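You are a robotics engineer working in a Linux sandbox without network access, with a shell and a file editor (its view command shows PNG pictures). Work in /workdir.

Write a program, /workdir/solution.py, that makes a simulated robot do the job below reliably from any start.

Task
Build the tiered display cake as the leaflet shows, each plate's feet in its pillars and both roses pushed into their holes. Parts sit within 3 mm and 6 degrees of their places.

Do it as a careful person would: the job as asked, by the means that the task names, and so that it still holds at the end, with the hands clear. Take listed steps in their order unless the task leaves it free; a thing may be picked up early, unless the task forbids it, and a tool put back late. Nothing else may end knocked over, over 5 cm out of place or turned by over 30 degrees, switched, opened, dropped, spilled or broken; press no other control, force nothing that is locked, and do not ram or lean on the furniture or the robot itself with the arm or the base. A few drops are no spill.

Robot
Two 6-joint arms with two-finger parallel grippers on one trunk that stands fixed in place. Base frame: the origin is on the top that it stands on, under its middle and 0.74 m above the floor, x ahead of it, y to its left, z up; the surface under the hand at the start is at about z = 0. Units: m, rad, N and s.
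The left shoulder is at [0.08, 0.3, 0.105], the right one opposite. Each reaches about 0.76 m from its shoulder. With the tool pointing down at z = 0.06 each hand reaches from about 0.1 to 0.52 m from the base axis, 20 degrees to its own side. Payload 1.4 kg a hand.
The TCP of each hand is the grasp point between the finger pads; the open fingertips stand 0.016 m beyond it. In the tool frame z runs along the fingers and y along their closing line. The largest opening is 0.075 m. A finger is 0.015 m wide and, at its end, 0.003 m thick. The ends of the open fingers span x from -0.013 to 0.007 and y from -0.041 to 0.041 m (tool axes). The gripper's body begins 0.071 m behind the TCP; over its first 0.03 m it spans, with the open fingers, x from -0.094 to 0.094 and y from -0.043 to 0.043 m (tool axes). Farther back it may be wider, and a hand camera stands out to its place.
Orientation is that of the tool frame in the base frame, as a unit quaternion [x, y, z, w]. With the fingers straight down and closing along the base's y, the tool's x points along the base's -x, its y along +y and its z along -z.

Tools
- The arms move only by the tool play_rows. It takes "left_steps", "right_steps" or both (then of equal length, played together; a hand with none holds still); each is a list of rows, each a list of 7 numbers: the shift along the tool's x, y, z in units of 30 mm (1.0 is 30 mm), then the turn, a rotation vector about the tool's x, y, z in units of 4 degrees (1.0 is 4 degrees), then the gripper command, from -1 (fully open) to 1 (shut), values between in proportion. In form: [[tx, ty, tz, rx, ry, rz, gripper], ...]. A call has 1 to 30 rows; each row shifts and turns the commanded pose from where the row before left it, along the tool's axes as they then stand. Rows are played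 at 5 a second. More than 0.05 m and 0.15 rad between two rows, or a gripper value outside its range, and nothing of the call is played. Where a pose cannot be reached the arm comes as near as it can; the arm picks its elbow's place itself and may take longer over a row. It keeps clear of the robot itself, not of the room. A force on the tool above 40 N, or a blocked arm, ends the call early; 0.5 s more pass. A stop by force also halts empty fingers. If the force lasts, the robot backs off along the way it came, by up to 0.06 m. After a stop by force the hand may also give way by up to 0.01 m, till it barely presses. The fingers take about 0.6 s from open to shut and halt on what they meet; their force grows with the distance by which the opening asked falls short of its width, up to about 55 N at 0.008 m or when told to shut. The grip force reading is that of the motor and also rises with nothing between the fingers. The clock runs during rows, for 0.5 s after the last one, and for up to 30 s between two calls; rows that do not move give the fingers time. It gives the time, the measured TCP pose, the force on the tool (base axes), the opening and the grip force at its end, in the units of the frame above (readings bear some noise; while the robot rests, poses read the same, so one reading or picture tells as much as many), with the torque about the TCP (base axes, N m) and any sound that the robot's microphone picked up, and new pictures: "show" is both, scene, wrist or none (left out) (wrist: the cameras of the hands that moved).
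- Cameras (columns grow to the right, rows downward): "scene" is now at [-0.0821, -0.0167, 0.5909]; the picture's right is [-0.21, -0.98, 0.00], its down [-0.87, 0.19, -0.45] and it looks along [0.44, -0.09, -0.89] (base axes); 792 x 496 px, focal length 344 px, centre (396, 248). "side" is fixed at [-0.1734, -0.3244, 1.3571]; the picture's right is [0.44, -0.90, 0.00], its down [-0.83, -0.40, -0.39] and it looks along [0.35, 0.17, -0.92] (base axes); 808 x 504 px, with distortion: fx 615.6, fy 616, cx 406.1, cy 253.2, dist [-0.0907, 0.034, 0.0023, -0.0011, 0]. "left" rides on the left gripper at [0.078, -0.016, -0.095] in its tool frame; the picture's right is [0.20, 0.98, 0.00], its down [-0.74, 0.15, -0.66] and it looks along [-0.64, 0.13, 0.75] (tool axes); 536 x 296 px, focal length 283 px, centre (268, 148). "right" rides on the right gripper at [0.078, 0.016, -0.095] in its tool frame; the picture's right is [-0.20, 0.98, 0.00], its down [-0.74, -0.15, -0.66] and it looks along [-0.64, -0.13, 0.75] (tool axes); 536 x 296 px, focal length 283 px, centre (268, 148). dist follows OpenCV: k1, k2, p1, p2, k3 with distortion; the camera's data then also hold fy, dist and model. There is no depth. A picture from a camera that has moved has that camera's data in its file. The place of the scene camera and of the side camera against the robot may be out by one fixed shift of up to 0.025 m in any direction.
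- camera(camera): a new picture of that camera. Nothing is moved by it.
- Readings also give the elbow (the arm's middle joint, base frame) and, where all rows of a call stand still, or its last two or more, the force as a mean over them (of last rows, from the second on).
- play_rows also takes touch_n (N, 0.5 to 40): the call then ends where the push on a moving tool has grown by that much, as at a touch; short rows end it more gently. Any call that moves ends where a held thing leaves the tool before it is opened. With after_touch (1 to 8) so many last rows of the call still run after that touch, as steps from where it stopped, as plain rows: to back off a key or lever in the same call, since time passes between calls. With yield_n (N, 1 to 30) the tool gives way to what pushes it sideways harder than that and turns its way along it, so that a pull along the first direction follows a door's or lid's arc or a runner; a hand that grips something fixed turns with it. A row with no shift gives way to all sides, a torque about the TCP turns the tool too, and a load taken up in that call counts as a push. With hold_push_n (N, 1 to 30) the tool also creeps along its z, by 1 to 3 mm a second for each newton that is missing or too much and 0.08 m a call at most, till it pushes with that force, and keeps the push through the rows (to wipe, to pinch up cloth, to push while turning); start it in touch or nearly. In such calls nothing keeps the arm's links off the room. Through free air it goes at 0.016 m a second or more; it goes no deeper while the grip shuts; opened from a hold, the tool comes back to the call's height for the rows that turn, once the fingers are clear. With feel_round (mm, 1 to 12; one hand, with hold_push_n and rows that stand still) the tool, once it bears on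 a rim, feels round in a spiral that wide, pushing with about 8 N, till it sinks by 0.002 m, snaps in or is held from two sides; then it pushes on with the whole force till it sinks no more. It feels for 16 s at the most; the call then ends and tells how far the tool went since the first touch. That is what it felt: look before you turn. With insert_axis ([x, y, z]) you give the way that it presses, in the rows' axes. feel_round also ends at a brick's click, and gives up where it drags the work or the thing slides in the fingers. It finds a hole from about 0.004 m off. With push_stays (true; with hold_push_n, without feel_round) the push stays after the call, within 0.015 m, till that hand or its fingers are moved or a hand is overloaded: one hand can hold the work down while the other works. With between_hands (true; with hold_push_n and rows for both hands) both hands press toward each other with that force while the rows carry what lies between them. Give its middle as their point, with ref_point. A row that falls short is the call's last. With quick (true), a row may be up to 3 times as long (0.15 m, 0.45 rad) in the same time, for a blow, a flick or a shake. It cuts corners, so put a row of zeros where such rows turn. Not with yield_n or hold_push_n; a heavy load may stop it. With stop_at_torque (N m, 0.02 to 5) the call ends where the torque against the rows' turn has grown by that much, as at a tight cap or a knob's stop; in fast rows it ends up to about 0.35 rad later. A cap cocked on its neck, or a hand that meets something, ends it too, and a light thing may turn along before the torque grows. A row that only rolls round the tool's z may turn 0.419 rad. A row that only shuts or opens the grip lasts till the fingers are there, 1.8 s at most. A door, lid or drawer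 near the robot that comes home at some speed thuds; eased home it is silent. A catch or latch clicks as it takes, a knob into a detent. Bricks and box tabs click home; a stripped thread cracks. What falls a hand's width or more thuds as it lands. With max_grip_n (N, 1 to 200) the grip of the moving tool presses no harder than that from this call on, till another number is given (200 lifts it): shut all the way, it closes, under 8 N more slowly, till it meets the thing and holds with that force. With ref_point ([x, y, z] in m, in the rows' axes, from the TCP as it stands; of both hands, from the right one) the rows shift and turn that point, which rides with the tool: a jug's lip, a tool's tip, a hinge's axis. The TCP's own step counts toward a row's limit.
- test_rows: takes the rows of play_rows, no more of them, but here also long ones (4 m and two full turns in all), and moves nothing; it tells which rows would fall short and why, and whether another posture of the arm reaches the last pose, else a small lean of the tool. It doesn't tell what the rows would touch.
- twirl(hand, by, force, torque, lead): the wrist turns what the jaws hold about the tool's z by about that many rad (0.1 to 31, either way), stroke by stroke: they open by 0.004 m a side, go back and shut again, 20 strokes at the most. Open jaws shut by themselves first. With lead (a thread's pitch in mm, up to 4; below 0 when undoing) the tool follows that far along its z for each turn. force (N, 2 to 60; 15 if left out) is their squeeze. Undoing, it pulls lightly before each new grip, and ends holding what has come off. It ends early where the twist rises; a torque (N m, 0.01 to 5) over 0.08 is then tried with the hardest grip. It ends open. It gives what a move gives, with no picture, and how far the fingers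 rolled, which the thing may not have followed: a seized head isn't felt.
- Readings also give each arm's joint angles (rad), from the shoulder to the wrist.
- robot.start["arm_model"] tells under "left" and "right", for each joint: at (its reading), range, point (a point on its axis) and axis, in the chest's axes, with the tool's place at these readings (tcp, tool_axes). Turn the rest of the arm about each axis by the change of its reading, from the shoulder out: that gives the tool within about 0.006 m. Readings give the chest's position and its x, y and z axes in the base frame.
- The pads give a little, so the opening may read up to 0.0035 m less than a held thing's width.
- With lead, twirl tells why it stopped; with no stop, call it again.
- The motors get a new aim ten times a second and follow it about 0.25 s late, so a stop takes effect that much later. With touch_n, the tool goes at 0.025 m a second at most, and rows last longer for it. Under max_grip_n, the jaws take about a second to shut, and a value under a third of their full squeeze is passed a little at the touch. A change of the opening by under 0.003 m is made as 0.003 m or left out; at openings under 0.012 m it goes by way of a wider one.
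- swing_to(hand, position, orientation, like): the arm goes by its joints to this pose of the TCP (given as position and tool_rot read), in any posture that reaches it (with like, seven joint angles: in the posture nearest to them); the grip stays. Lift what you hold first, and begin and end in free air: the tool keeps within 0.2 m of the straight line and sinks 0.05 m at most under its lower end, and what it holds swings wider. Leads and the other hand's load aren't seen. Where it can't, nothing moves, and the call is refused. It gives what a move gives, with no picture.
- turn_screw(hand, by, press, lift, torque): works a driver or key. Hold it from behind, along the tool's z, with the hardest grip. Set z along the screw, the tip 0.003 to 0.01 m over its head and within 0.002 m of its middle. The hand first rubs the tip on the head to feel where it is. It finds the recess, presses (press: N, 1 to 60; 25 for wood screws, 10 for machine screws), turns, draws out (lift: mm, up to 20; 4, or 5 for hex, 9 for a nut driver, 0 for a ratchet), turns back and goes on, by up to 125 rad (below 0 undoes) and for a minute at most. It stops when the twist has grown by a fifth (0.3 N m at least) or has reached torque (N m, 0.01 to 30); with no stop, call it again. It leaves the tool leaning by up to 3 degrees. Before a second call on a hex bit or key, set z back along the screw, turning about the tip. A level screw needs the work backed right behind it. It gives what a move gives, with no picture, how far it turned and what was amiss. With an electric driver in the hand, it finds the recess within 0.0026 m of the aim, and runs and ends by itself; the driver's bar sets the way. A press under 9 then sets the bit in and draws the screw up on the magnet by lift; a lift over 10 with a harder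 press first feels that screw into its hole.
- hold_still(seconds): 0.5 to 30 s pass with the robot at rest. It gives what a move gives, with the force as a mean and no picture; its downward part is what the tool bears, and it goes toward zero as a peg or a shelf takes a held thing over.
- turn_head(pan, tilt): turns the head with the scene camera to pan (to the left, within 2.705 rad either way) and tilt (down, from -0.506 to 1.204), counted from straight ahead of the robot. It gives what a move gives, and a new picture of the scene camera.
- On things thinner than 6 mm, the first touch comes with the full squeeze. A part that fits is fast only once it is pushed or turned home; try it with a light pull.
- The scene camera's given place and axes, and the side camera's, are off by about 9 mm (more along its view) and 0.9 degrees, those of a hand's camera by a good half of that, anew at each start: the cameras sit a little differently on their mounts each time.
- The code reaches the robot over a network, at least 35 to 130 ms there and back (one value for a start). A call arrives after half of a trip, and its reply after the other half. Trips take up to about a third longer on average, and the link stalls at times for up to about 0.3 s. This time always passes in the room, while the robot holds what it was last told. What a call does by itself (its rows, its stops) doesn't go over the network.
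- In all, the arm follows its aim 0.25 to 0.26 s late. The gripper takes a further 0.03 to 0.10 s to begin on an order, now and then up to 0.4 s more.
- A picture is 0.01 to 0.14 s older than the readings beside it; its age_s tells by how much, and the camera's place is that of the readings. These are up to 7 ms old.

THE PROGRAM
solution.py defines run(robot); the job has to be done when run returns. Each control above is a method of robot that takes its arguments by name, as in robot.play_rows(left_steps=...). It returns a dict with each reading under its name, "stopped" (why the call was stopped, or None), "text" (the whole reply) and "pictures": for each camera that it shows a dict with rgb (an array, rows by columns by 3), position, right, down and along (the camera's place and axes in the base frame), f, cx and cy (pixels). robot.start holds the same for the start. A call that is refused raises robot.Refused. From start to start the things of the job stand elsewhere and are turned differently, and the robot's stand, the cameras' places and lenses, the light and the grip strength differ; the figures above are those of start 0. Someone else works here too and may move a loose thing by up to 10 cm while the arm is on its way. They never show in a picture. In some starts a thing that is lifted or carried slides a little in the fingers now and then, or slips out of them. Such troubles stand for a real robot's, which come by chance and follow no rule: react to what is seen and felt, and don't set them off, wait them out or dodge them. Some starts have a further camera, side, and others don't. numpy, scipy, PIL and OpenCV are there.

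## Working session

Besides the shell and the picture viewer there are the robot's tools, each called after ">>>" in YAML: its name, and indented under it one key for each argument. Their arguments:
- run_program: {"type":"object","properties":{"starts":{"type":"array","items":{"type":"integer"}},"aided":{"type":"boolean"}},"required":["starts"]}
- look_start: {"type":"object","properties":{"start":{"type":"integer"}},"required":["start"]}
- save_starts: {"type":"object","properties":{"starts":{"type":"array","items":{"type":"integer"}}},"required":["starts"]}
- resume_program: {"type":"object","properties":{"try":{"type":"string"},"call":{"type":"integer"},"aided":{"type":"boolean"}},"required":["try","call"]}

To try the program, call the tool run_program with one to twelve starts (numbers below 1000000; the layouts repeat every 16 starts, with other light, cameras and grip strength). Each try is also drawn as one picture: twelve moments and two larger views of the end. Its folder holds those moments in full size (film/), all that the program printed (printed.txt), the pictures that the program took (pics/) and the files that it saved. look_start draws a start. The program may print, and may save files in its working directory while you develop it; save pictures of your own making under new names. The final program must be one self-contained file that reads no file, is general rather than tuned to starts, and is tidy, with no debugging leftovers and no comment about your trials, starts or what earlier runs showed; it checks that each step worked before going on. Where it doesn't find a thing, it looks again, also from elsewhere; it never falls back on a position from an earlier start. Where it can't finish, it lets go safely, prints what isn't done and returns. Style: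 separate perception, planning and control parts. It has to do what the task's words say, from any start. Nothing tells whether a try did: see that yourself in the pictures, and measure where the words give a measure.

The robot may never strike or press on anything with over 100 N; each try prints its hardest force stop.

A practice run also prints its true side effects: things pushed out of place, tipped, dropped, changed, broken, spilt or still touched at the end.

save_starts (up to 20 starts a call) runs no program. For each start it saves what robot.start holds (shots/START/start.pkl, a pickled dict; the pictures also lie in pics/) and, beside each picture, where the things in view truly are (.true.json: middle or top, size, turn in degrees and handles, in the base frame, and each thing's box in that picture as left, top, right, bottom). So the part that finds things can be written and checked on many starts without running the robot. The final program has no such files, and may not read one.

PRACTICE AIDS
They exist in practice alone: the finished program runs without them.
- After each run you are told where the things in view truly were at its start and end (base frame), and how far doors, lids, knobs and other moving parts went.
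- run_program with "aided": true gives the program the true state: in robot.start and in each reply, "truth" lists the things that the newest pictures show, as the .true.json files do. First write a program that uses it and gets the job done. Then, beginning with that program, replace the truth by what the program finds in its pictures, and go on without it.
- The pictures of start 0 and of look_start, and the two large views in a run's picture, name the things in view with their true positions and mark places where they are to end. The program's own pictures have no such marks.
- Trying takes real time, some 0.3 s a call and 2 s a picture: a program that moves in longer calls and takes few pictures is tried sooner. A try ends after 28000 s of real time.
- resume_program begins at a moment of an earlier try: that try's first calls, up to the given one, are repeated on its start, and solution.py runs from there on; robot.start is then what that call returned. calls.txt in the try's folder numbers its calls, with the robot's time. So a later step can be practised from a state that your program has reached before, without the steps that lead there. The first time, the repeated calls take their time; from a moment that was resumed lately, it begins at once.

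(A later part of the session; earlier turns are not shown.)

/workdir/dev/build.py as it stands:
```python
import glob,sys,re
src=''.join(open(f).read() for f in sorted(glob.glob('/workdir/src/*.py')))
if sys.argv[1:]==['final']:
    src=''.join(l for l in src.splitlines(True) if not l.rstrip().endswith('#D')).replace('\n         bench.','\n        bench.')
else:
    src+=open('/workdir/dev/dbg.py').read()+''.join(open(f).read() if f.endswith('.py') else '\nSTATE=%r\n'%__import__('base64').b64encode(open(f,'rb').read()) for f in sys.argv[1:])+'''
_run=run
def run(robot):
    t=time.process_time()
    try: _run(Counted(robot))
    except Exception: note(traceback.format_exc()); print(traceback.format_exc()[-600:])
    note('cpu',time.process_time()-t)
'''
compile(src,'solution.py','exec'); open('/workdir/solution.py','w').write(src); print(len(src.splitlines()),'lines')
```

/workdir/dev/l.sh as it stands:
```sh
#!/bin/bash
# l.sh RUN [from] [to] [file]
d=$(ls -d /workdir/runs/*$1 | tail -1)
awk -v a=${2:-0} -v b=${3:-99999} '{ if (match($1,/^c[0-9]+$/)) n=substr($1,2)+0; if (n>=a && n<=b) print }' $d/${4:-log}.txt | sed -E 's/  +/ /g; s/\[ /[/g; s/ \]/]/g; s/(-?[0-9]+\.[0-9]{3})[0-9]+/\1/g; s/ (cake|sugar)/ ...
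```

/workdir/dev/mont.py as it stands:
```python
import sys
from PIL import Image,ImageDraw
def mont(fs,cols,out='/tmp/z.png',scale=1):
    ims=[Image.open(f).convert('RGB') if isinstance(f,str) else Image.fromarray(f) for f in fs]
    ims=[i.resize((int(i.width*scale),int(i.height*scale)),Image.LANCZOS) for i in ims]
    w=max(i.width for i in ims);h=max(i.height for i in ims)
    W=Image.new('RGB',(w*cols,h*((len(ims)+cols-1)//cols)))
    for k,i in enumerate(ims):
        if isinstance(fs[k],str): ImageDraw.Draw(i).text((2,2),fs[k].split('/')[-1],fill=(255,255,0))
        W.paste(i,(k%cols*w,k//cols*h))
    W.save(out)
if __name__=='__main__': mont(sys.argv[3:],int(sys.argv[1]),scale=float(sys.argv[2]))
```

View /tmp/z1.png

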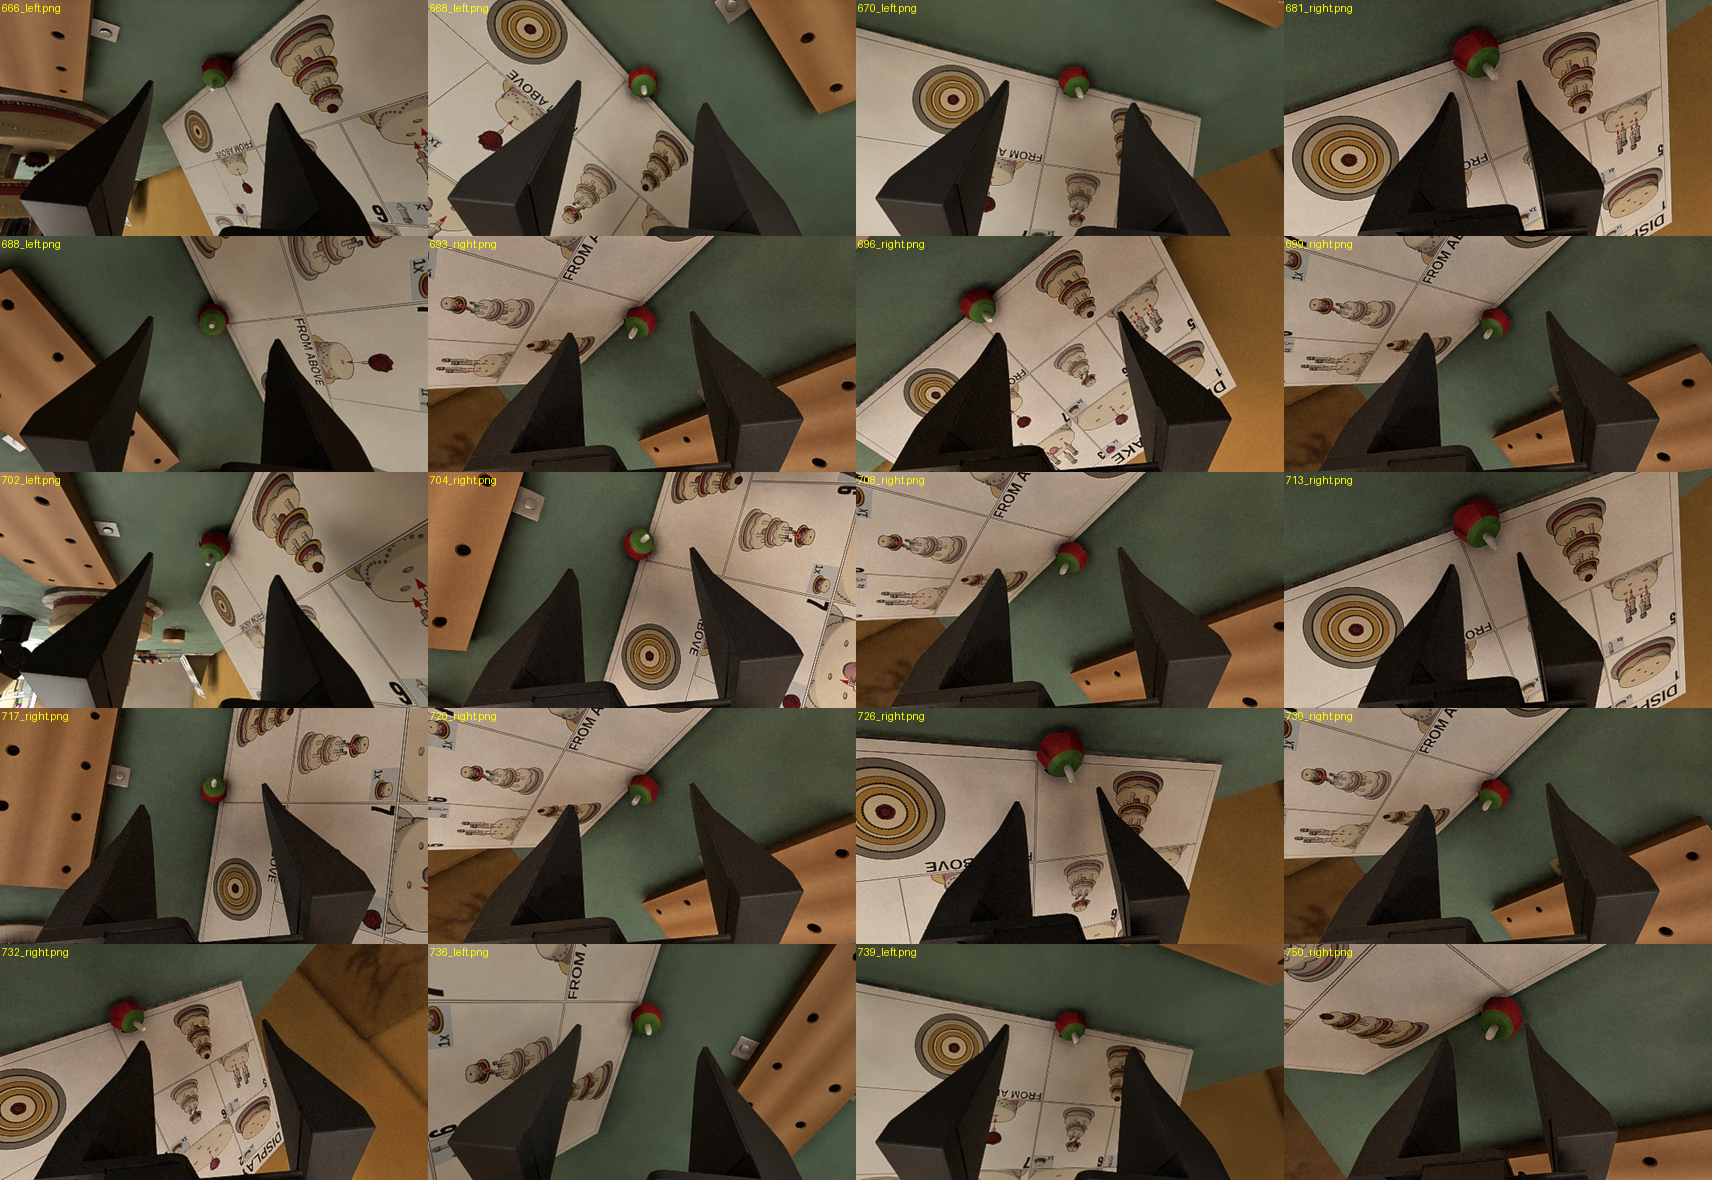

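View /tmp/z2.png

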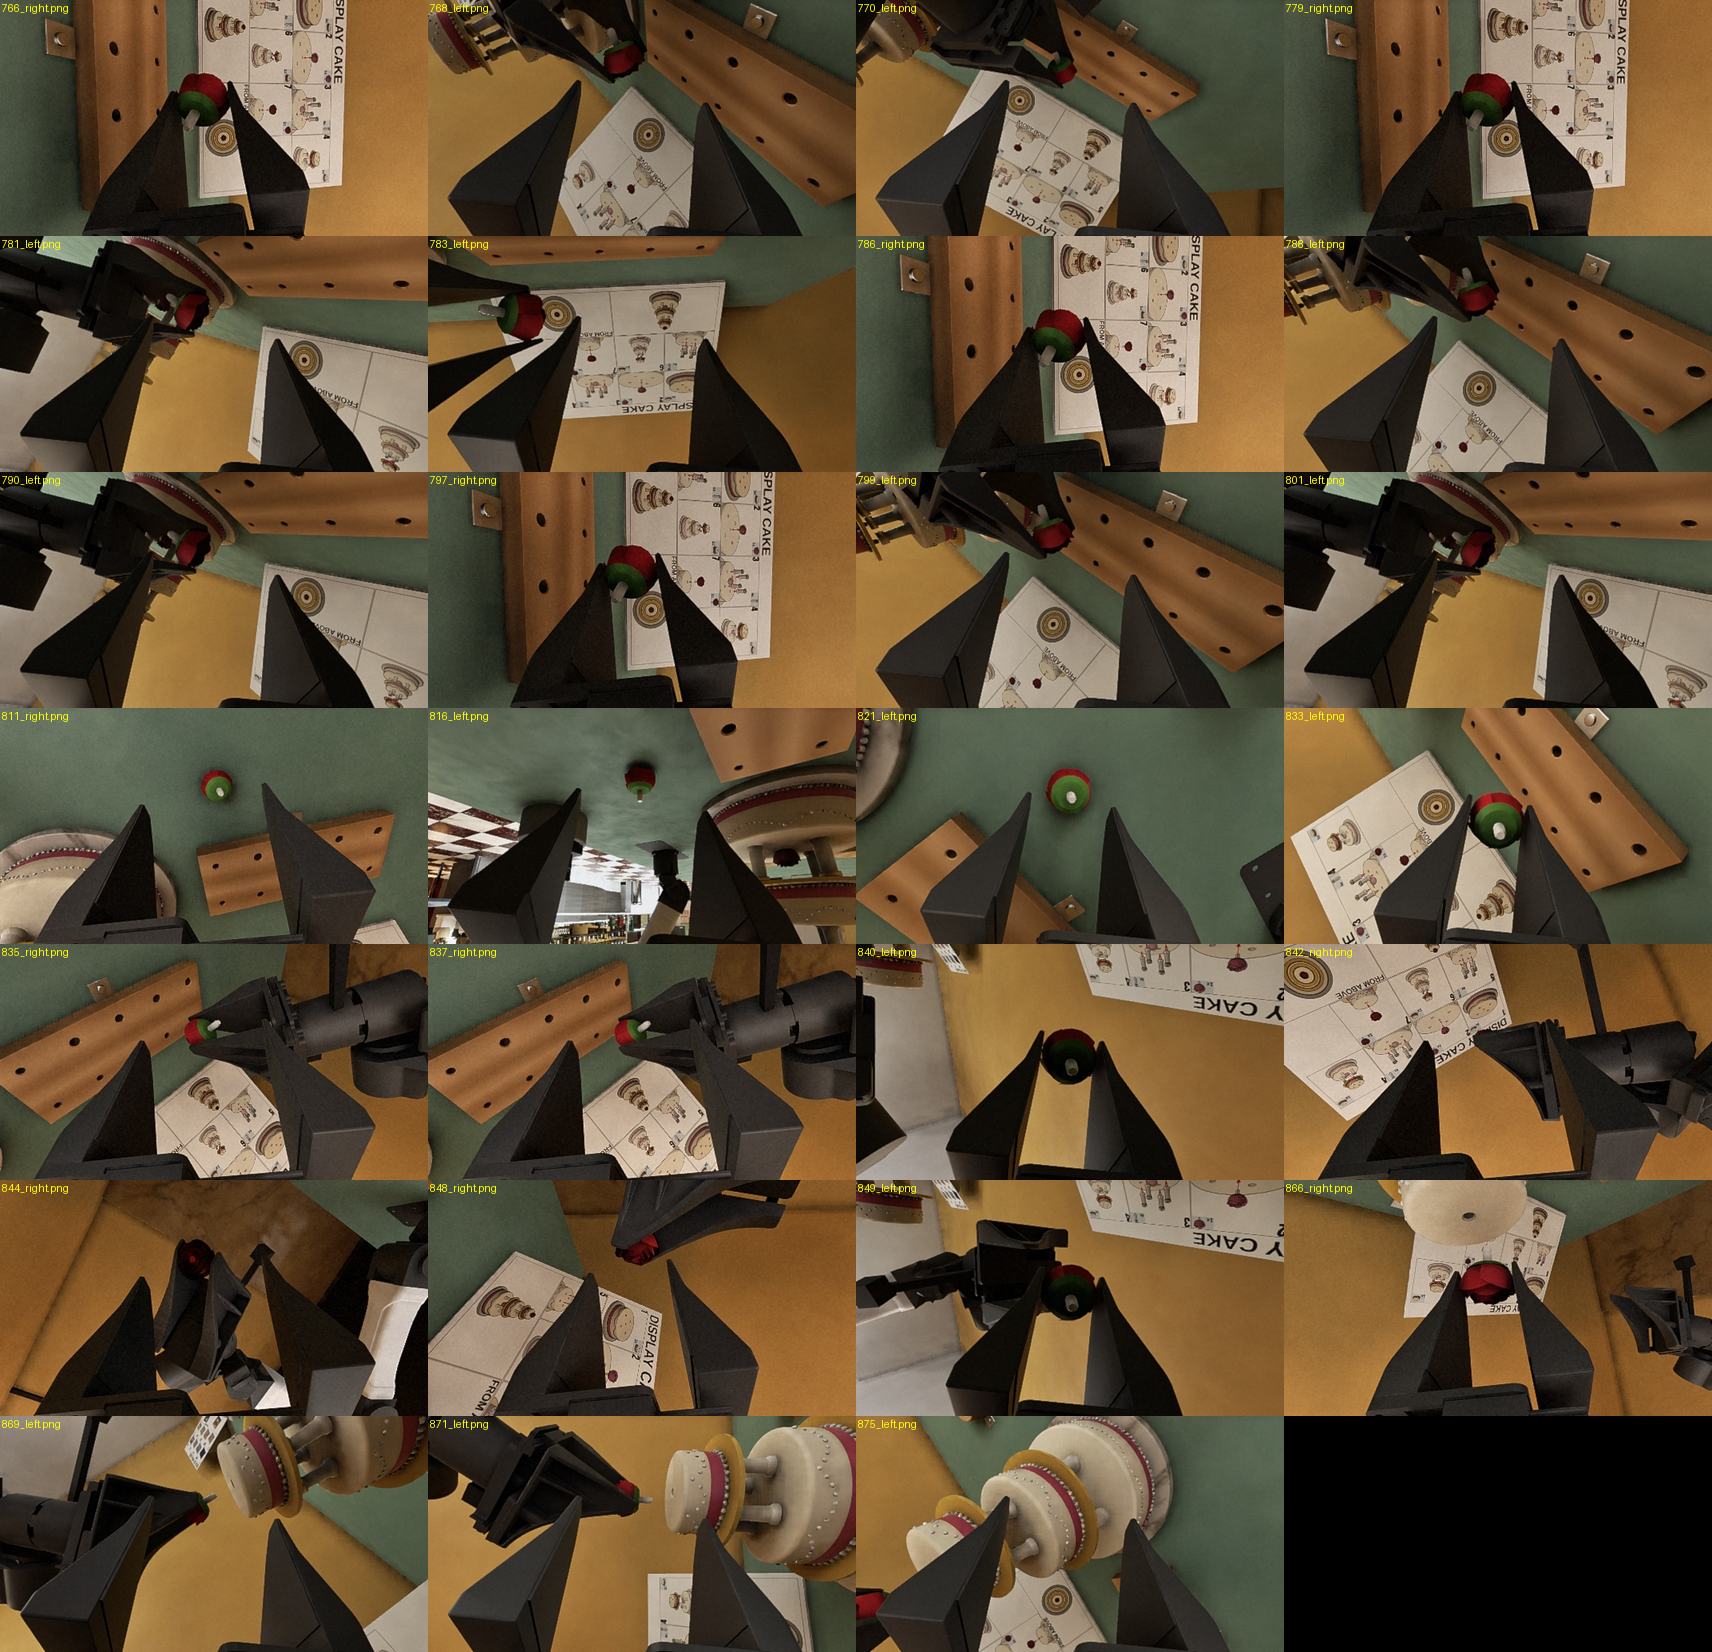

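```bash
cd /workdir/runs/038_start44/pics && python3 /workdir/dev/mont.py 3 0.9 604_right.png 606_right.png 613_right.png 614_left.png 620_right.png 621_left.png 623_right.png 647_left.png 649_left.png 653_left.png 660_left.png 663_left.png; cp /tmp/z.png /tmp/z1.png; cd ../film; python3 - <<'EOF'
import cv2,numpy as np,glob
fs=sorted(glob.glob('*.png'))[-3:]
cv2.imwrite('/tmp/z3.png',np.hstack([cv2.resize(cv2.imread(f)[50:260,200:480],None,fx=2,fy=2,interpolation=cv2.INTER_CUBIC) for f in fs]))
EOF
cd /workdir/runs/038_start46/pics; python3 /workdir/dev/mont.py 3 0.9 147_right.png 148_left.png 166_right.png 169_left.png 171_left.png 176_left.png 177_right.png 181_left.png 182_right.png 194_right.png; cp /tmp/z.png /tmp/z2.png
```

```text
(no output)
```

View /tmp/z1.png

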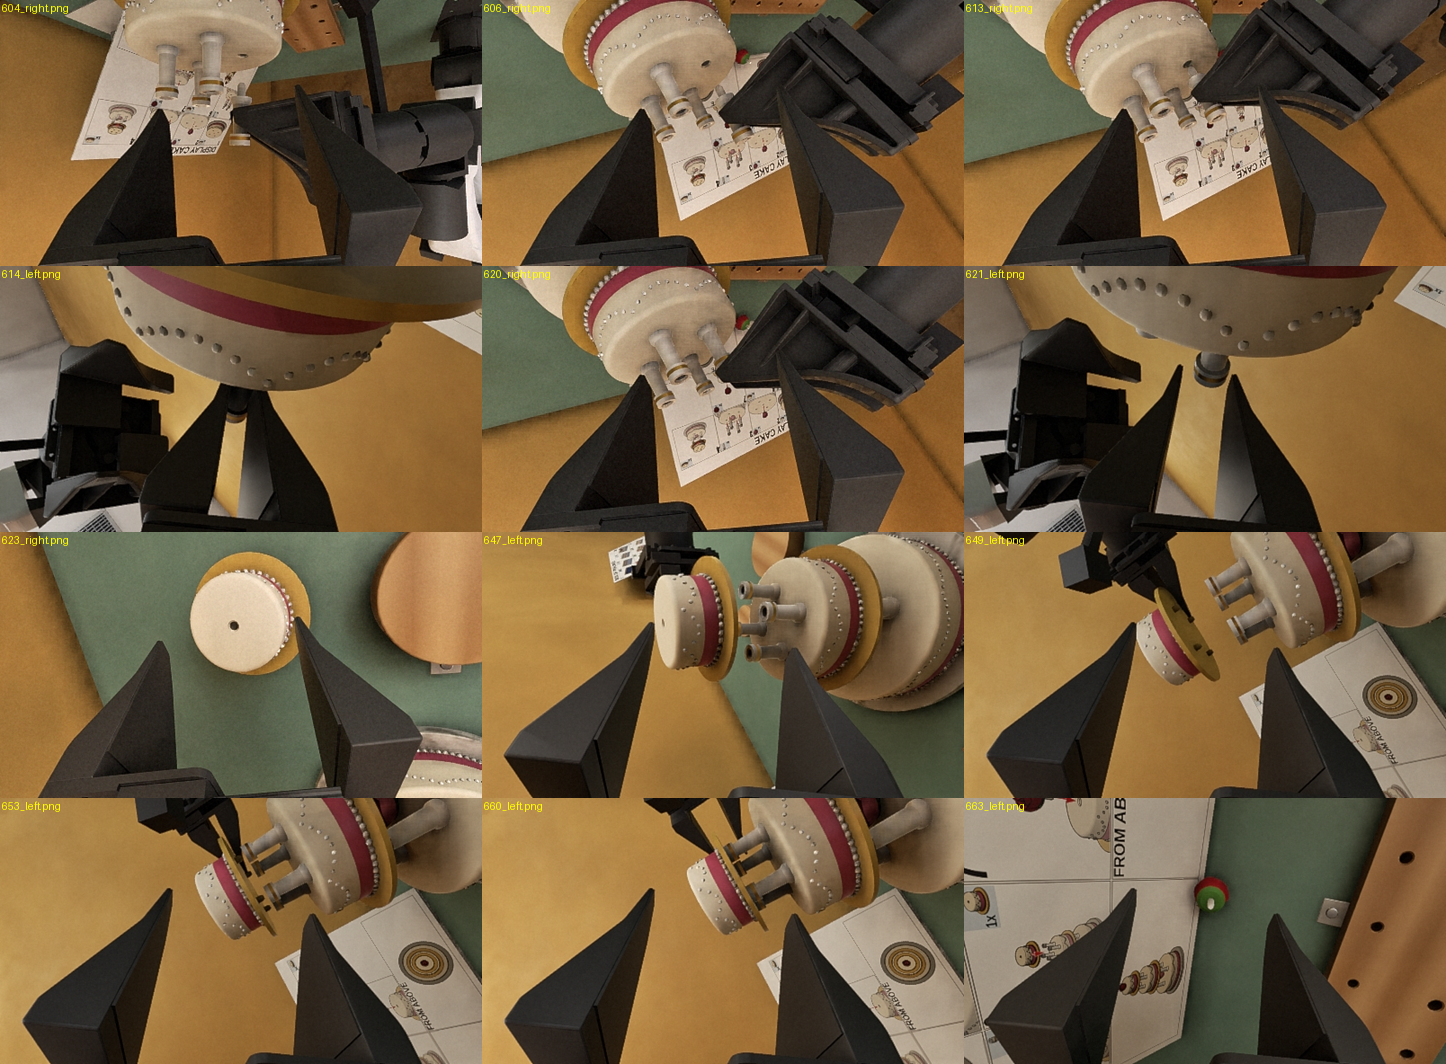

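View /tmp/z3.png

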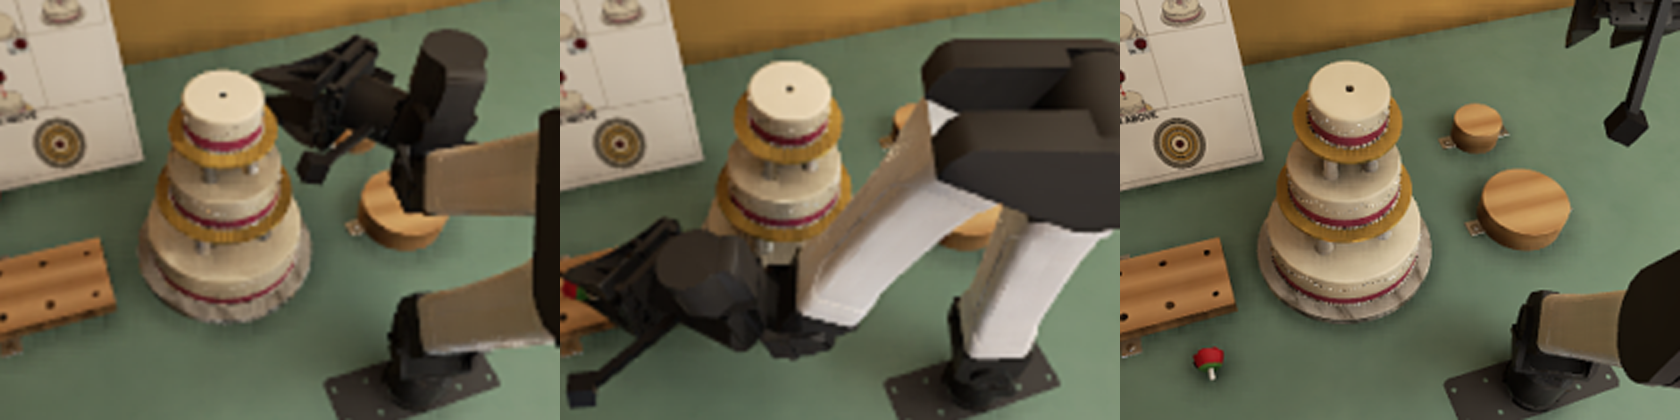

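View /tmp/z2.png

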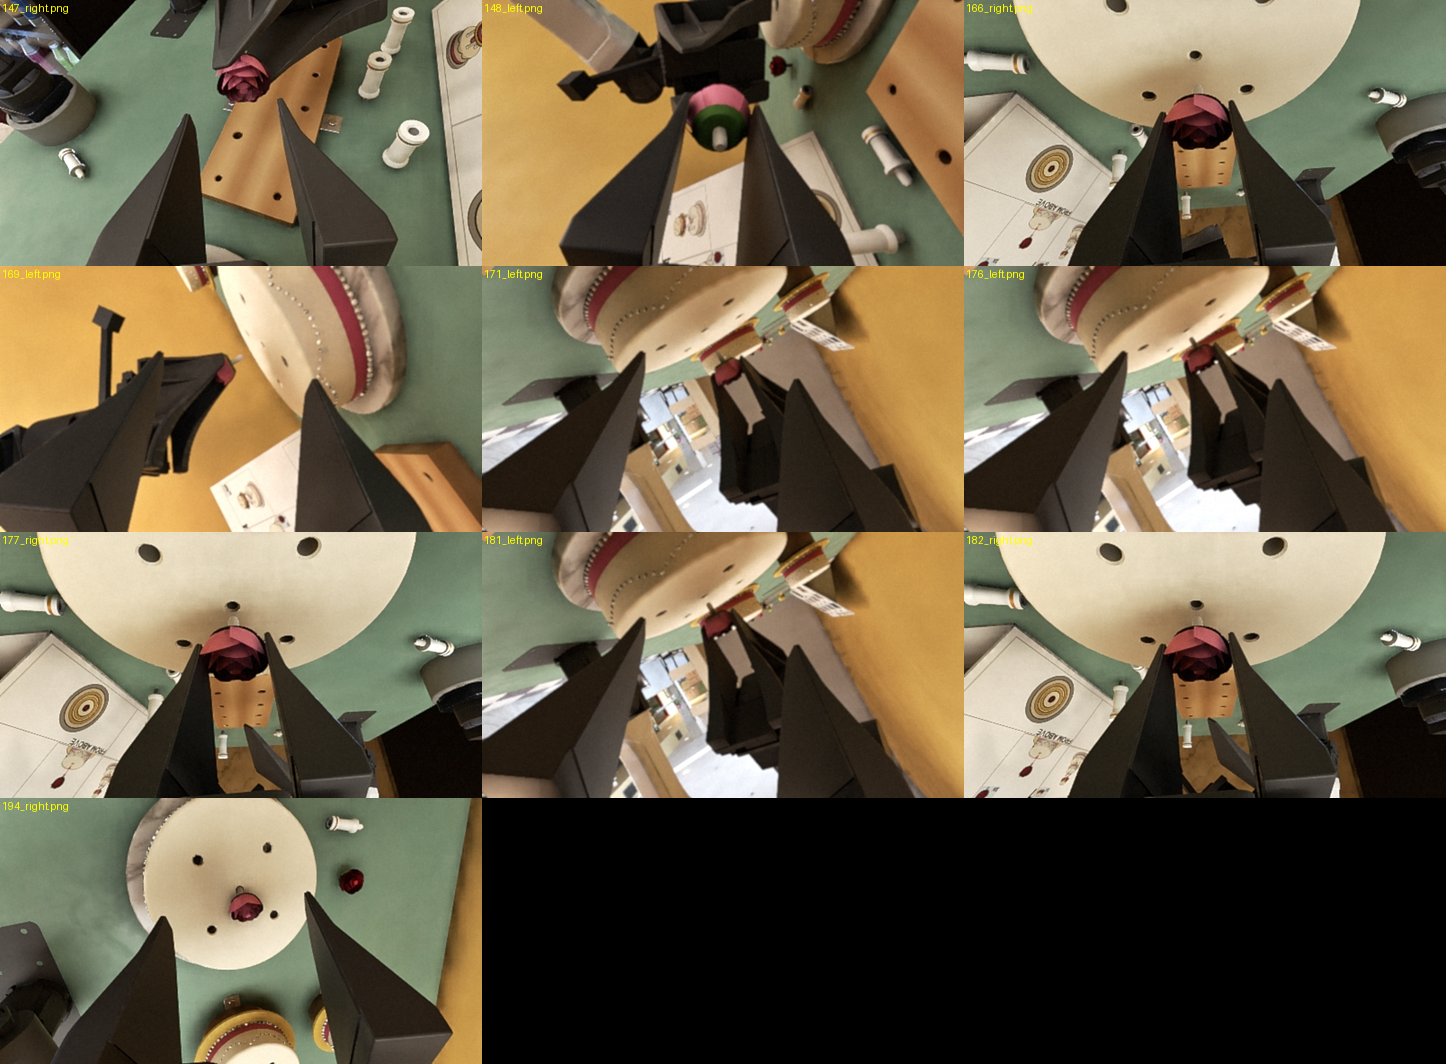

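```bash
cd /workdir && python3 dev/build.py
```

```text
2415 lines
```

>>> run_program:
  starts: [44,46]
  aided: true

```text
start 44: the program ran to its end; ended at 820 s after 379 calls; force stops 0; side effects: none; picture: runs/039_start44/film.png
truly, at the start (base frame, m): middle cake tier middle [0.29, -0.4, 0.063], turned -90.0 degrees; top cake tier middle [0.455, -0.405, 0.06], turned -90.0 degrees; tall pillar middle [0.177, 0.099, 0.032], turned 41.0 degrees; short pillar middle [0.413, 0.035, 0.009], turned 2.0 degrees; tall pillar middle [0.433, 0.097, 0.032], turned 116.0 degrees; short pillar middle [0.399, 0.332, 0.009], turned 68.0 degrees; tall pillar middle [0.108, 0.193, 0.032], turned 130.0 degrees; short pillar middle [0.177, 0.289, 0.009], turned -144.0 degrees; tall pillar middle [0.425, 0.224, 0.032], turned -166.0 degrees; short pillar middle [0.248, 0.34, 0.009], turned -46.0 degrees; pink sugar rose middle [0.207, 0.074, 0.019], turned -172.0 degrees; red sugar rose middle [0.412, 0.169, 0.019], turned -172.0 degrees; bottom cake tier middle [0.31, -0.15, 0.032], turned -90.0 degrees; leaflet middle [0.594, 0.126, 0.133], turned -90.0 degrees
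truly, at the end (base frame, m): middle cake tier middle [0.309, -0.208, 0.121], turned 139.0 degrees; top cake tier middle [0.455, -0.405, 0.06], turned -90.0 degrees; tall pillar middle [0.347, -0.113, 0.083], turned -33.0 degrees; short pillar middle [0.413, 0.035, 0.009], turned 2.0 degrees; tall pillar middle [0.271, -0.182, 0.085], turned -169.0 degrees; short pillar middle [0.399, 0.332, 0.009], turned 68.0 degrees; tall pillar middle [0.344, -0.149, 0.075], turned -153.0 degrees; short pillar middle [0.177, 0.289, 0.009], turned -144.0 degrees; tall pillar middle [0.273, -0.113, 0.083], turned 104.0 degrees; short pillar middle [0.248, 0.34, 0.009], turned -46.0 degrees; pink sugar rose middle [0.31, -0.15, 0.07], turned 3.0 degrees; red sugar rose middle [0.412, 0.169, 0.019], turned -172.0 degrees; bottom cake tier middle [0.31, -0.15, 0.032], turned -90.0 degrees; leaflet middle [0.594, 0.126, 0.133], turned -90.0 degrees
pink rose: the right arm's move ended early: out of reach
middle tier: the right arm's move ended early: stopped in row 7 (right hand): the held thing left the tool; the commanded pose is now the measured one
middle tier: it is not where it was
middle tier: it is not where it was
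middle tier: it is not where it was
middle tier: it is not where it was
middle tier: it is not where it was
middle tier: it is not where it was
middle tier: it is not where it was
middle tier: it is not where it was
middle tier: it is not where it was
middle tier: it is not where it was
middle tier: it is not where it was
Giving up: the middle tier could not be put in place. Not in place: middle tier, short pillar, short pillar, short pillar, short pillar, top tier, red rose.

start 46: the program ran to its end; ended at 1332 s after 695 calls; force stops 0; side effects: none; picture: runs/039_start46/film.png
truly, at the start (base frame, m): middle cake tier middle [0.29, -0.45, 0.063], turned -90.0 degrees; top cake tier middle [0.455, -0.455, 0.06], turned -90.0 degrees; tall pillar middle [0.406, 0.132, 0.032], turned 111.0 degrees; short pillar middle [0.392, 0.0, 0.009], turned 6.0 degrees; tall pillar middle [0.358, 0.305, 0.032], turned -71.0 degrees; short pillar middle [0.214, 0.304, 0.009], turned -42.0 degrees; tall pillar middle [0.422, 0.212, 0.032], turned 127.0 degrees; short pillar middle [0.084, -0.061, 0.009], turned -113.0 degrees; tall pillar middle [0.44, 0.05, 0.032], turned -46.0 degrees; short pillar middle [0.486, -0.156, 0.009], turned -104.0 degrees; pink sugar rose middle [0.197, 0.212, 0.019], turned -26.0 degrees; red sugar rose middle [0.482, -0.23, 0.019], turned 84.0 degrees; bottom cake tier middle [0.31, -0.2, 0.032], turned -90.0 degrees; leaflet middle [0.581, 0.108, 0.133], turned -86.0 degrees
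truly, at the end (base frame, m): middle cake tier middle [0.311, -0.2, 0.135], turned 1.0 degrees; top cake tier middle [0.31, -0.2, 0.22], turned -89.0 degrees; tall pillar middle [0.274, -0.237, 0.083], turned 149.0 degrees; short pillar middle [0.289, -0.222, 0.176], turned 64.0 degrees; tall pillar middle [0.347, -0.236, 0.083], turned -140.0 degrees; short pillar middle [0.289, -0.179, 0.176], turned -8.0 degrees; tall pillar middle [0.347, -0.163, 0.083], turned 47.0 degrees; short pillar middle [0.333, -0.178, 0.176], turned -115.0 degrees; tall pillar middle [0.274, -0.163, 0.083], turned 3.0 degrees; short pillar middle [0.333, -0.222, 0.176], turned -159.0 degrees; pink sugar rose middle [0.31, -0.201, 0.07], turned 23.0 degrees; red sugar rose middle [0.31, -0.2, 0.25], turned -176.0 degrees; bottom cake tier middle [0.31, -0.2, 0.032], turned -90.0 degrees
```

```bash
cd /workdir && grep -nE "SETBACK|!!|checkpoint|calibrated|overview" runs/039_start44/log.txt | cut -c1-260 | head -24; n=$(grep "checkpoint 5" runs/039_start44/log.txt | awk '{print substr($1,2)}'); W=240 dev/l.sh 039_start44 $n $((n+75)) | head -40; W=220 dev/l.sh 039_start44 $n $((n+75)) trace | tail -42 | head -36
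```

```text
3:c3 overview < [ 0.33   -0.1375  0.0472] tilt 1.1 az -87 s 0.87> [< [0.5971 0.1412 0.1319] tilt 30.0 az 0 s 0.90> < [0.3276 0.1496 0.0112] tilt 0.0 az -38 s 0.81>] 
33:c65 calibrated [< [ 0.3101 -0.1488  0.032 ] tilt 0.0 az 0 s 0.87> < [ 0.2888 -0.3981  0.0625] tilt 0.0 az 0 s 0.70> < [ 0.4534 -0.4044  0.0595] tilt 0.0 az 0 s 0.72>] 
34:c67 overview < [ 0.3302 -0.1375  0.0472] tilt 1.1 az -89 s 0.85> [< [0.5747 0.1281 0.134 ] tilt 30.0 az -0 s 0.88> < [0.3098 0.1377 0.0113] tilt 0.0 az -38 s 0.83>] 
36:c68 checkpoint 0 pink rose 
47:c98 !! play_rows None [right hand out of reach, approached as far as the arm can: row 1 (row 1: joint 4 at its end (1 is at the shoulder); short by 0.005 m and 0.035 rad)] 
49:c99 SETBACK the right arm's move ended early: out of reach  
73:c152 checkpoint 1 tall pillar 
92:c190 checkpoint 2 tall pillar 
120:c243 checkpoint 3 tall pillar 
139:c284 checkpoint 4 tall pillar 
161:c326 checkpoint 5 middle tier 
169:c348 !! play_rows stopped in row 7 (right hand): the held thing left the tool; the commanded pose is now the measured one [heard: thud] 
171:c349 SETBACK the right arm's move ended early: stopped in row 7 (right hand): the held thing left the tool; the commanded pose is now the measured one  
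173:c353 SETBACK it is not where it was  
175:c355 SETBACK it is not where it was  
177:c357 SETBACK it is not where it was  
179:c359 SETBACK it is not where it was  
181:c361 SETBACK it is not where it was  
183:c363 SETBACK it is not where it was  
185:c365 SETBACK it is not where it was  
187:c367 SETBACK it is not where it was  
189:c369 SETBACK it is not where it was  
192:c374 SETBACK it is not where it was  
194:c376 SETBACK it is not where it was  
c326 anchor .791 [-.024 -.011 -.319 -.054 .131 .] 
c326 anchor .897 [.909 -.164 -.377 -.264 .013 -.] 
c326 check <tall pillar [.273 -.111 .082] tilt 1.2 az -69 s .62> [.851 .099 1.217] TRUE tall pillar [.273, -.113, .083] tilt 0 yaw 104.0 [.68 .59] #93 #94
c326 checkpoint 5 middle tier 
c330 tier located < [.289 -.397 .062] tilt .0 az -17 s .77> TRUE middle tier [.29, -.4, .063] tilt 0 yaw -90.0 #95
c330 stock [] #96
c330 pick right 8.56 .026 [.983 .172 -.052] [-. .998 -.052 .074 -.002 .000] 
c337 hover < [.289 -.397 .062] tilt .1 az -42 s .76> .753 TRUE middle tier [.29, -.4, .063] tilt 0 yaw -90.0 #97
c343 closing [-.106 -.381 .542 .022 -.051 .058] 
c344 gripped .003 
c346 onward left 4.3 True [.465 -.884 .] [.464 .168 .161] 
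c348 !! play_rows stopped in row 7 (right hand): the held thing left the tool; the commanded pose is now the measured one [heard: thud] 
c348 anchoring right [-9.3 -1.1 2.1 -1.7 8.5 -2.] 2.63 
c349 SETBACK the right arm's move ended early: stopped in row 7 (right hand): the held thing left the tool; the commanded pose is now the measured one 
c353 tier located < [.406 -.387 .105] tilt .5 az 70 s .20> TRUE top tier [.455, -.405, .06] tilt 0 yaw -90.0 #98
c353 SETBACK it is not where it was 
c355 tier located < [.406 -.389 .103] tilt 1.0 az 142 s .23> TRUE top tier [.455, -.405, .06] tilt 0 yaw -90.0 #99
c355 SETBACK it is not where it was 
c357 tier located < [.410 -.391 .091] tilt 1.5 az 65 s .20> TRUE top tier [.455, -.405, .06] tilt 0 yaw -90.0 #100
c357 SETBACK it is not where it was 
c359 tier located < [.419 -.383 .085] tilt .8 az -165 s .20> TRUE top tier [.455, -.405, .06] tilt 0 yaw -90.0 #101
c359 SETBACK it is not where it was 
c361 tier located < [.406 -.392 .103] tilt .8 az 98 s .20> TRUE top tier [.455, -.405, .06] tilt 0 yaw -90.0 #102
c361 SETBACK it is not where it was 
c363 tier located < [.42 -.396 .068] tilt .1 az 89 s .24> TRUE top tier [.455, -.405, .06] tilt 0 yaw -90.0 #103
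c363 SETBACK it is not where it was 
c365 tier located < [.403 -.390 .110] tilt .1 az 58 s .21> TRUE top tier [.455, -.405, .06] tilt 0 yaw -90.0 #104
c365 SETBACK it is not where it was 
c367 tier located < [.409 -.386 .102] tilt 1.1 az 180 s .21> TRUE top tier [.455, -.405, .06] tilt 0 yaw -90.0 #105
c367 SETBACK it is not where it was 
c369 tier located < [.405 -.384 .110] tilt .7 az 42 s .21> TRUE top tier [.455, -.405, .06] tilt 0 yaw -90.0 #106
c369 SETBACK it is not where it was 
c371 anchoring left [-.2 -.1 .9 -1.5 -.2 -.1] 0 
c374 tier located < [.502 -.462 -.052] tilt 1.9 az -74 s .18> TRUE top tier [.455, -.405, .06] tilt 0 yaw -90.0 #107
c374 SETBACK it is not where it was 
c376 tier located < [.407 -.384 .105] tilt .9 az -154 s .22> TRUE top tier [.455, -.405, .06] tilt 0 yaw -90.0 #108
c376 SETBACK it is not where it was 
c379 cpu 146 
c327 left travel [279.4 390.6 273.3] lead [1.1 -.3 1. .4 -.8 -.] q [25. -30. 100. 65. -6. 6.] [-.3 -.5 .5 -.9 .3 -.2] F [.1 .9 .3] w .029
c329 right travel [283.8 -354.7 140.6] lead [-.4 -2.4 1.9 -. .6 -.3] q [27. -4. 127. 74. -48. -64.] [-.7 -.1 -.4 .6 .2 -.6] F [-.3 .5 .7] w .074
c331 right open [282.4 -356. 139.7] lead [1. -1.1 2.8 .1 -.3 .1] q [26. -3. 127. 75. -47. -64.] [-.3 -.5 -.3 . -.2 -.6] F [. -.1 -.5] w .026
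c333 right travel [307.9 -499. 42.2] lead [-.2 -1.6 4.2 -.9 -.6 .2] q [-71. 34. 149. -72. 80. 70.] [-.1 -.4 -.2 -1.3 .4 .8] F [-.7 -1.5 -.4] w .026
c334 right settle [306.4 -498. 48.2] lead [.4 -2.5 2.7 -.7 -.5 .2] q [-71. 33. 149. -74. 81. 71.] [-.1 .1 -.6 -1.3 .4 .9] F [-.5 .2 .6] w .026
c335 right settle [306.8 -498.6 41.3] lead [1.3 -2.4 4. -.9 -.9 .3] q [-71. 33. 149. -70. 81. 69.] [.1 .6 -.5 -3.8 .4 2.6] F [-.4 -.5 .1] w .026
c336 right settle [307.1 -499.1 45.1] lead [.7 -.7 2.3 -.5 -.5 .4] q [-71. 34. 149. -74. 81. 72.] [.1 .4 -.3 -2.3 .4 1.5] F [-.2 -.6 -.2] w .026
c338 right glide [304.1 -485.4 44.1] lead [1.6 -1.2 3.6 -1.2 -.4 -.] q [-71. 34. 152. -78. 81. 73.] [.2 -.7 -.1 -.7 -.3 .2] F [.3 -.6 -1.4] w .026
c339 right glide [301.7 -471.3 45.6] lead [1.9 -.7 1.7 -1.2 -.3 .2] q [-71. 33. 156. -81. 80. 73.] [.4 -.4 -.2 -.3 -.2 -.4] F [1.2 .6 -1.4] w .026
c340 right settle [301.8 -470.2 42.] lead [1.9 -.9 2.5 -1.1 -.6 .5] q [-70. 33. 155. -79. 80. 71.] [.4 .2 -.5 -1.9 .2 .9] F [1.1 .5 -.6] w .026
c341 right settle [302.4 -471.2 45.3] lead [1.6 -.2 1. -.6 -.2 -.] q [-70. 33. 155. -82. 80. 73.] [.3 .1 -. -1.3 -.3 .6] F [-.1 -.2 -.7] w .026
c342 right settle [302.5 -471.2 46.6] lead [.9 -.7 -.3 -.5 -. .] q [-70. 33. 156. -82. 80. 74.] [.1 -. -.2 .2 -.1 -.5] F [-.7 -.6 .7] w .026
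c343 right settle [302.1 -470.4 43.6] lead [.9 -1.2 .7 -.6 -.3 .3] q [-70. 33. 156. -81. 80. 73.] [.1 .1 -.5 -.3 .2 .] F [-.7 .6 .6] w .026
c344 right grip [302. -470.1 45.5] lead [1. -1.4 -1.2 -1. .2 -.1] q [-70. 34. 155. -84. 80. 75.] [.1 -.8 -.3 2.6 -.3 -2.4] F [-.1 .8 2.5] w .003
c345 right bear [301.8 -469.9 46.7] lead [.2 .5 2.4 .6 -.6 .6] q [-70. 32. 155. -79. 81. 73.] [.1 1.4 -.2 -4.3 .7 3.6] F [-1.1 -.5 1.3] w .003
c346 right glide [302. -469.8 69.3] lead [.1 .1 4. .5 -.4 .7] q [-70. 24. 156. -71. 80. 72.] [.1 . -.3 -1.3 .8 1.9] F [-.5 -.9 -.6] w .003
c349 right travel [386.5 -362. 353.5] lead [-1.2 1.1 3.9 -.8 -.8 .2] q [-42. -10. 129. -73. 71. 82.] [. -.1 -.5 -.7 .2 .2] F [.1 1.1 -.7] w .0
c350 right open [387.2 -362.5 352.1] lead [-1.8 1.6 5.2 -.7 -1.1 .] q [-42. -10. 129. -73. 71. 82.] [-. -.3 -.4 -1. -.1 .5] F [.2 -.2 -.8] w .03
c351 right travel [354.2 -357.1 399.9] lead [-.9 1. 4.2 -.3 -.6 .] q [-42. -12. 77. 77. 48. 88.] [-. -.2 -.6 -. .2 .2] F [. .5 -.5] w .03
c352 right open [354. -356.9 400.3] lead [-.8 .9 3.8 -.4 -.7 .1] q [-42. -12. 77. 77. 48. 88.] [-. -.2 -.4 -.2 .2 .1] F [.5 -.4 .1] w .074
c354 right travel [353.8 -356.9 399.9] lead [-.5 .8 4.2 -.4 -.9 .] q [-42. -11. 76. 77. 48. 88.] [-. -.3 -.3 -.5 .3 .2] F [-.2 1.5 -1.2] w .074
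c356 right travel [353.8 -356.9 399.8] lead [-.5 .8 4.3 -.4 -.9 .] q [-42. -12. 77. 77. 48. 88.] [-. -.3 -.4 -.4 .3 .2] F [.1 .2 -1.] w .074
c358 right travel [353.6 -356.4 400.4] lead [-.4 .4 3.7 -.4 -.7 -.1] q [-42. -12. 76. 77. 48. 88.] [-. -.3 -.3 -.4 .1 .2] F [.6 .2 -1.1] w .074
c360 right travel [353.5 -356.6 399.5] lead [-.3 .6 4.6 -.5 -.9 .] q [-42. -12. 77. 77. 48. 88.] [-. -.2 -.5 -.4 .3 .2] F [.5 -.7 .2] w .074
c362 right travel [353.5 -356.5 399.8] lead [-.2 .4 4.3 -.5 -.9 -.] q [-42. -11. 76. 77. 48. 88.] [-. -.3 -.3 -.6 .2 .3] F [-.2 -.1 -.7] w .074
c364 right travel [353.4 -356.6 400.1] lead [-.1 .5 4. -.4 -.9 -.1] q [-42. -11. 76. 77. 48. 88.] [. -.3 -.2 -.7 .2 .4] F [.2 -.2 1.3] w .074
c366 right travel [353.6 -357.3 400.8] lead [-.3 1.3 3.3 -.3 -.8 -.] q [-42. -11. 76. 77. 48. 88.] [.1 -.5 .1 -.8 .2 .4] F [-.1 .5 -1.] w .074
c368 right travel [353.5 -357.5 400.4] lead [-.3 1.4 3.7 -.3 -.8 .1] q [-42. -11. 76. 77. 48. 88.] [.1 -.3 -.2 -.5 .3 .3] F [.1 -.4 .] w .074
c371 left travel [350.5 -242.8 403.8] lead [-2.5 -.5 7.4 -1.5 -.8 -.4] q [-58. 27. 54. 20. 1. -110.] [-.2 -.4 .5 -1.8 -.2 -.1] F [-1.4 2. -1.7] w .029
c373 left open [350.8 -243.6 401.1] lead [-1.3 2.4 10.4 -.9 -.6 .1] q [-58. 27. 55. 19. 1. -110.] [. -.3 -.9 .1 .1 .] F [-.4 -.6 -.5] w .075
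c375 right travel [353.6 -357.5 400.5] lead [-.4 1.4 3.6 -.5 -.9 .1] q [-42. -11. 76. 77. 48. 88.] [.1 -.5 . -.8 .2 .3] F [.9 -2. .7] w .074
c378 left travel [281.7 390.6 271.3] lead [-1.1 -.4 3. .4 -.4 -.3] q [25. -30. 101. 64. -6. 5.] [. -.3 -.4 .2 -.1 .3] F [.3 -.4 1.1] w .075
c379 right travel [277.7 -390.2 271.] lead [2.9 -. 3.3 -.8 -1. .2] q [-26. -30. 100. 65. 6. -6.] [.7 -.3 -. -1. -.6 .1] F [-1.1 .5 -1.8] w .074
```

View /workdir/runs/039_start44/film.png

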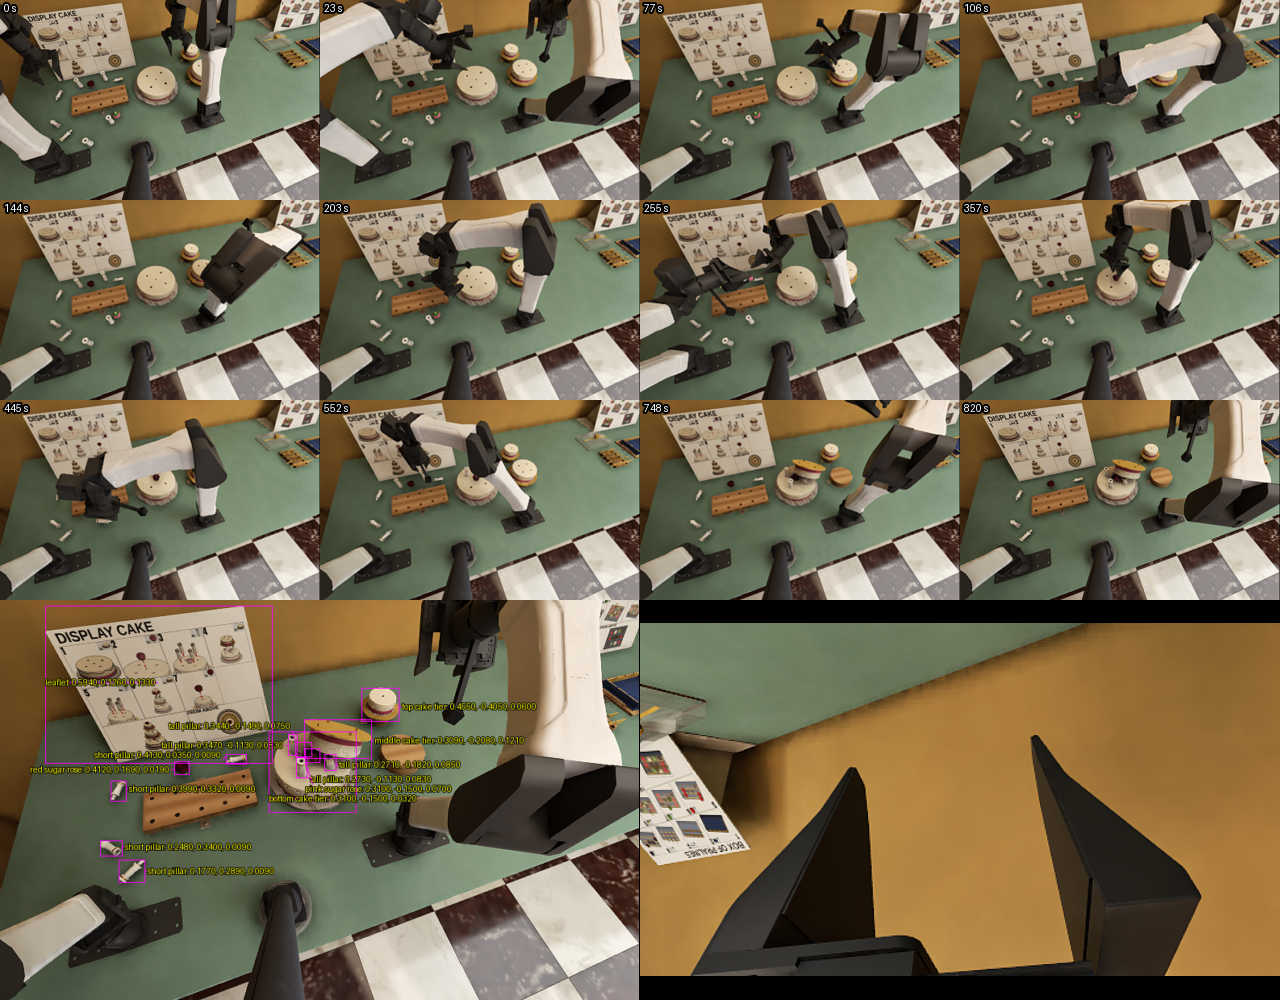

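```bash
cd /workdir && grep -E "left the tool|slipped out|thud" runs/*/log.txt | grep -v SETBACK | cut -c1-170; grep -l "slipped out" runs/*/printed.txt; ls runs | wc -l; sed -n 344,350p runs/039_start44/calls.txt; sed -n 40,200p dev/lib.py | grep -E "^def "; ls runs/039_start44
```

```text
runs/024_start1/log.txt:c406 !! play_rows stopped in row 6 (left hand): the held thing left the tool; the commanded pose is now the measured one [] 
runs/024_start1/log.txt:c498 !! play_rows stopped in row 8 (left hand): the held thing left the tool; the commanded pose is now the measured one [] 
runs/034_start29/log.txt:c695 !! play_rows None [heard: thud] 
runs/039_start44/log.txt:c348 !! play_rows stopped in row 7 (right hand): the held thing left the tool; the commanded pose is now the measured one [heard: thud] 
91
344 717.8 s play_rows
345 719.2 s play_rows
346 721.4 s play_rows
347 729.8 s play_rows
348 732.1 s play_rows
349 733.0 s swing_to
350 734.2 s play_rows
def truth_of(s):
def note(*a,**k): pass
def true_near(p): return ''
def rundir(r): return sorted(glob.glob(f'/workdir/runs/*{r}'))[-1]
def records(r):
def unpack(L): return [Thing(SH[k],f,n,s) for k,f,n,s in L if k]
def recview(x):
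def layout(s):
def state(r,n=0): return _U(open(sorted(glob.glob(rundir(r)+'/state_*.pkl'))[n],'rb')).load()[1]
calls.txt
film
film.png
log.txt
pics
printed.txt
solution.py
state_0068.pkl
state_0152.pkl
state_0190.pkl
state_0243.pkl
state_0284.pkl
state_0326.pkl
trace.txt
views.pkl
```

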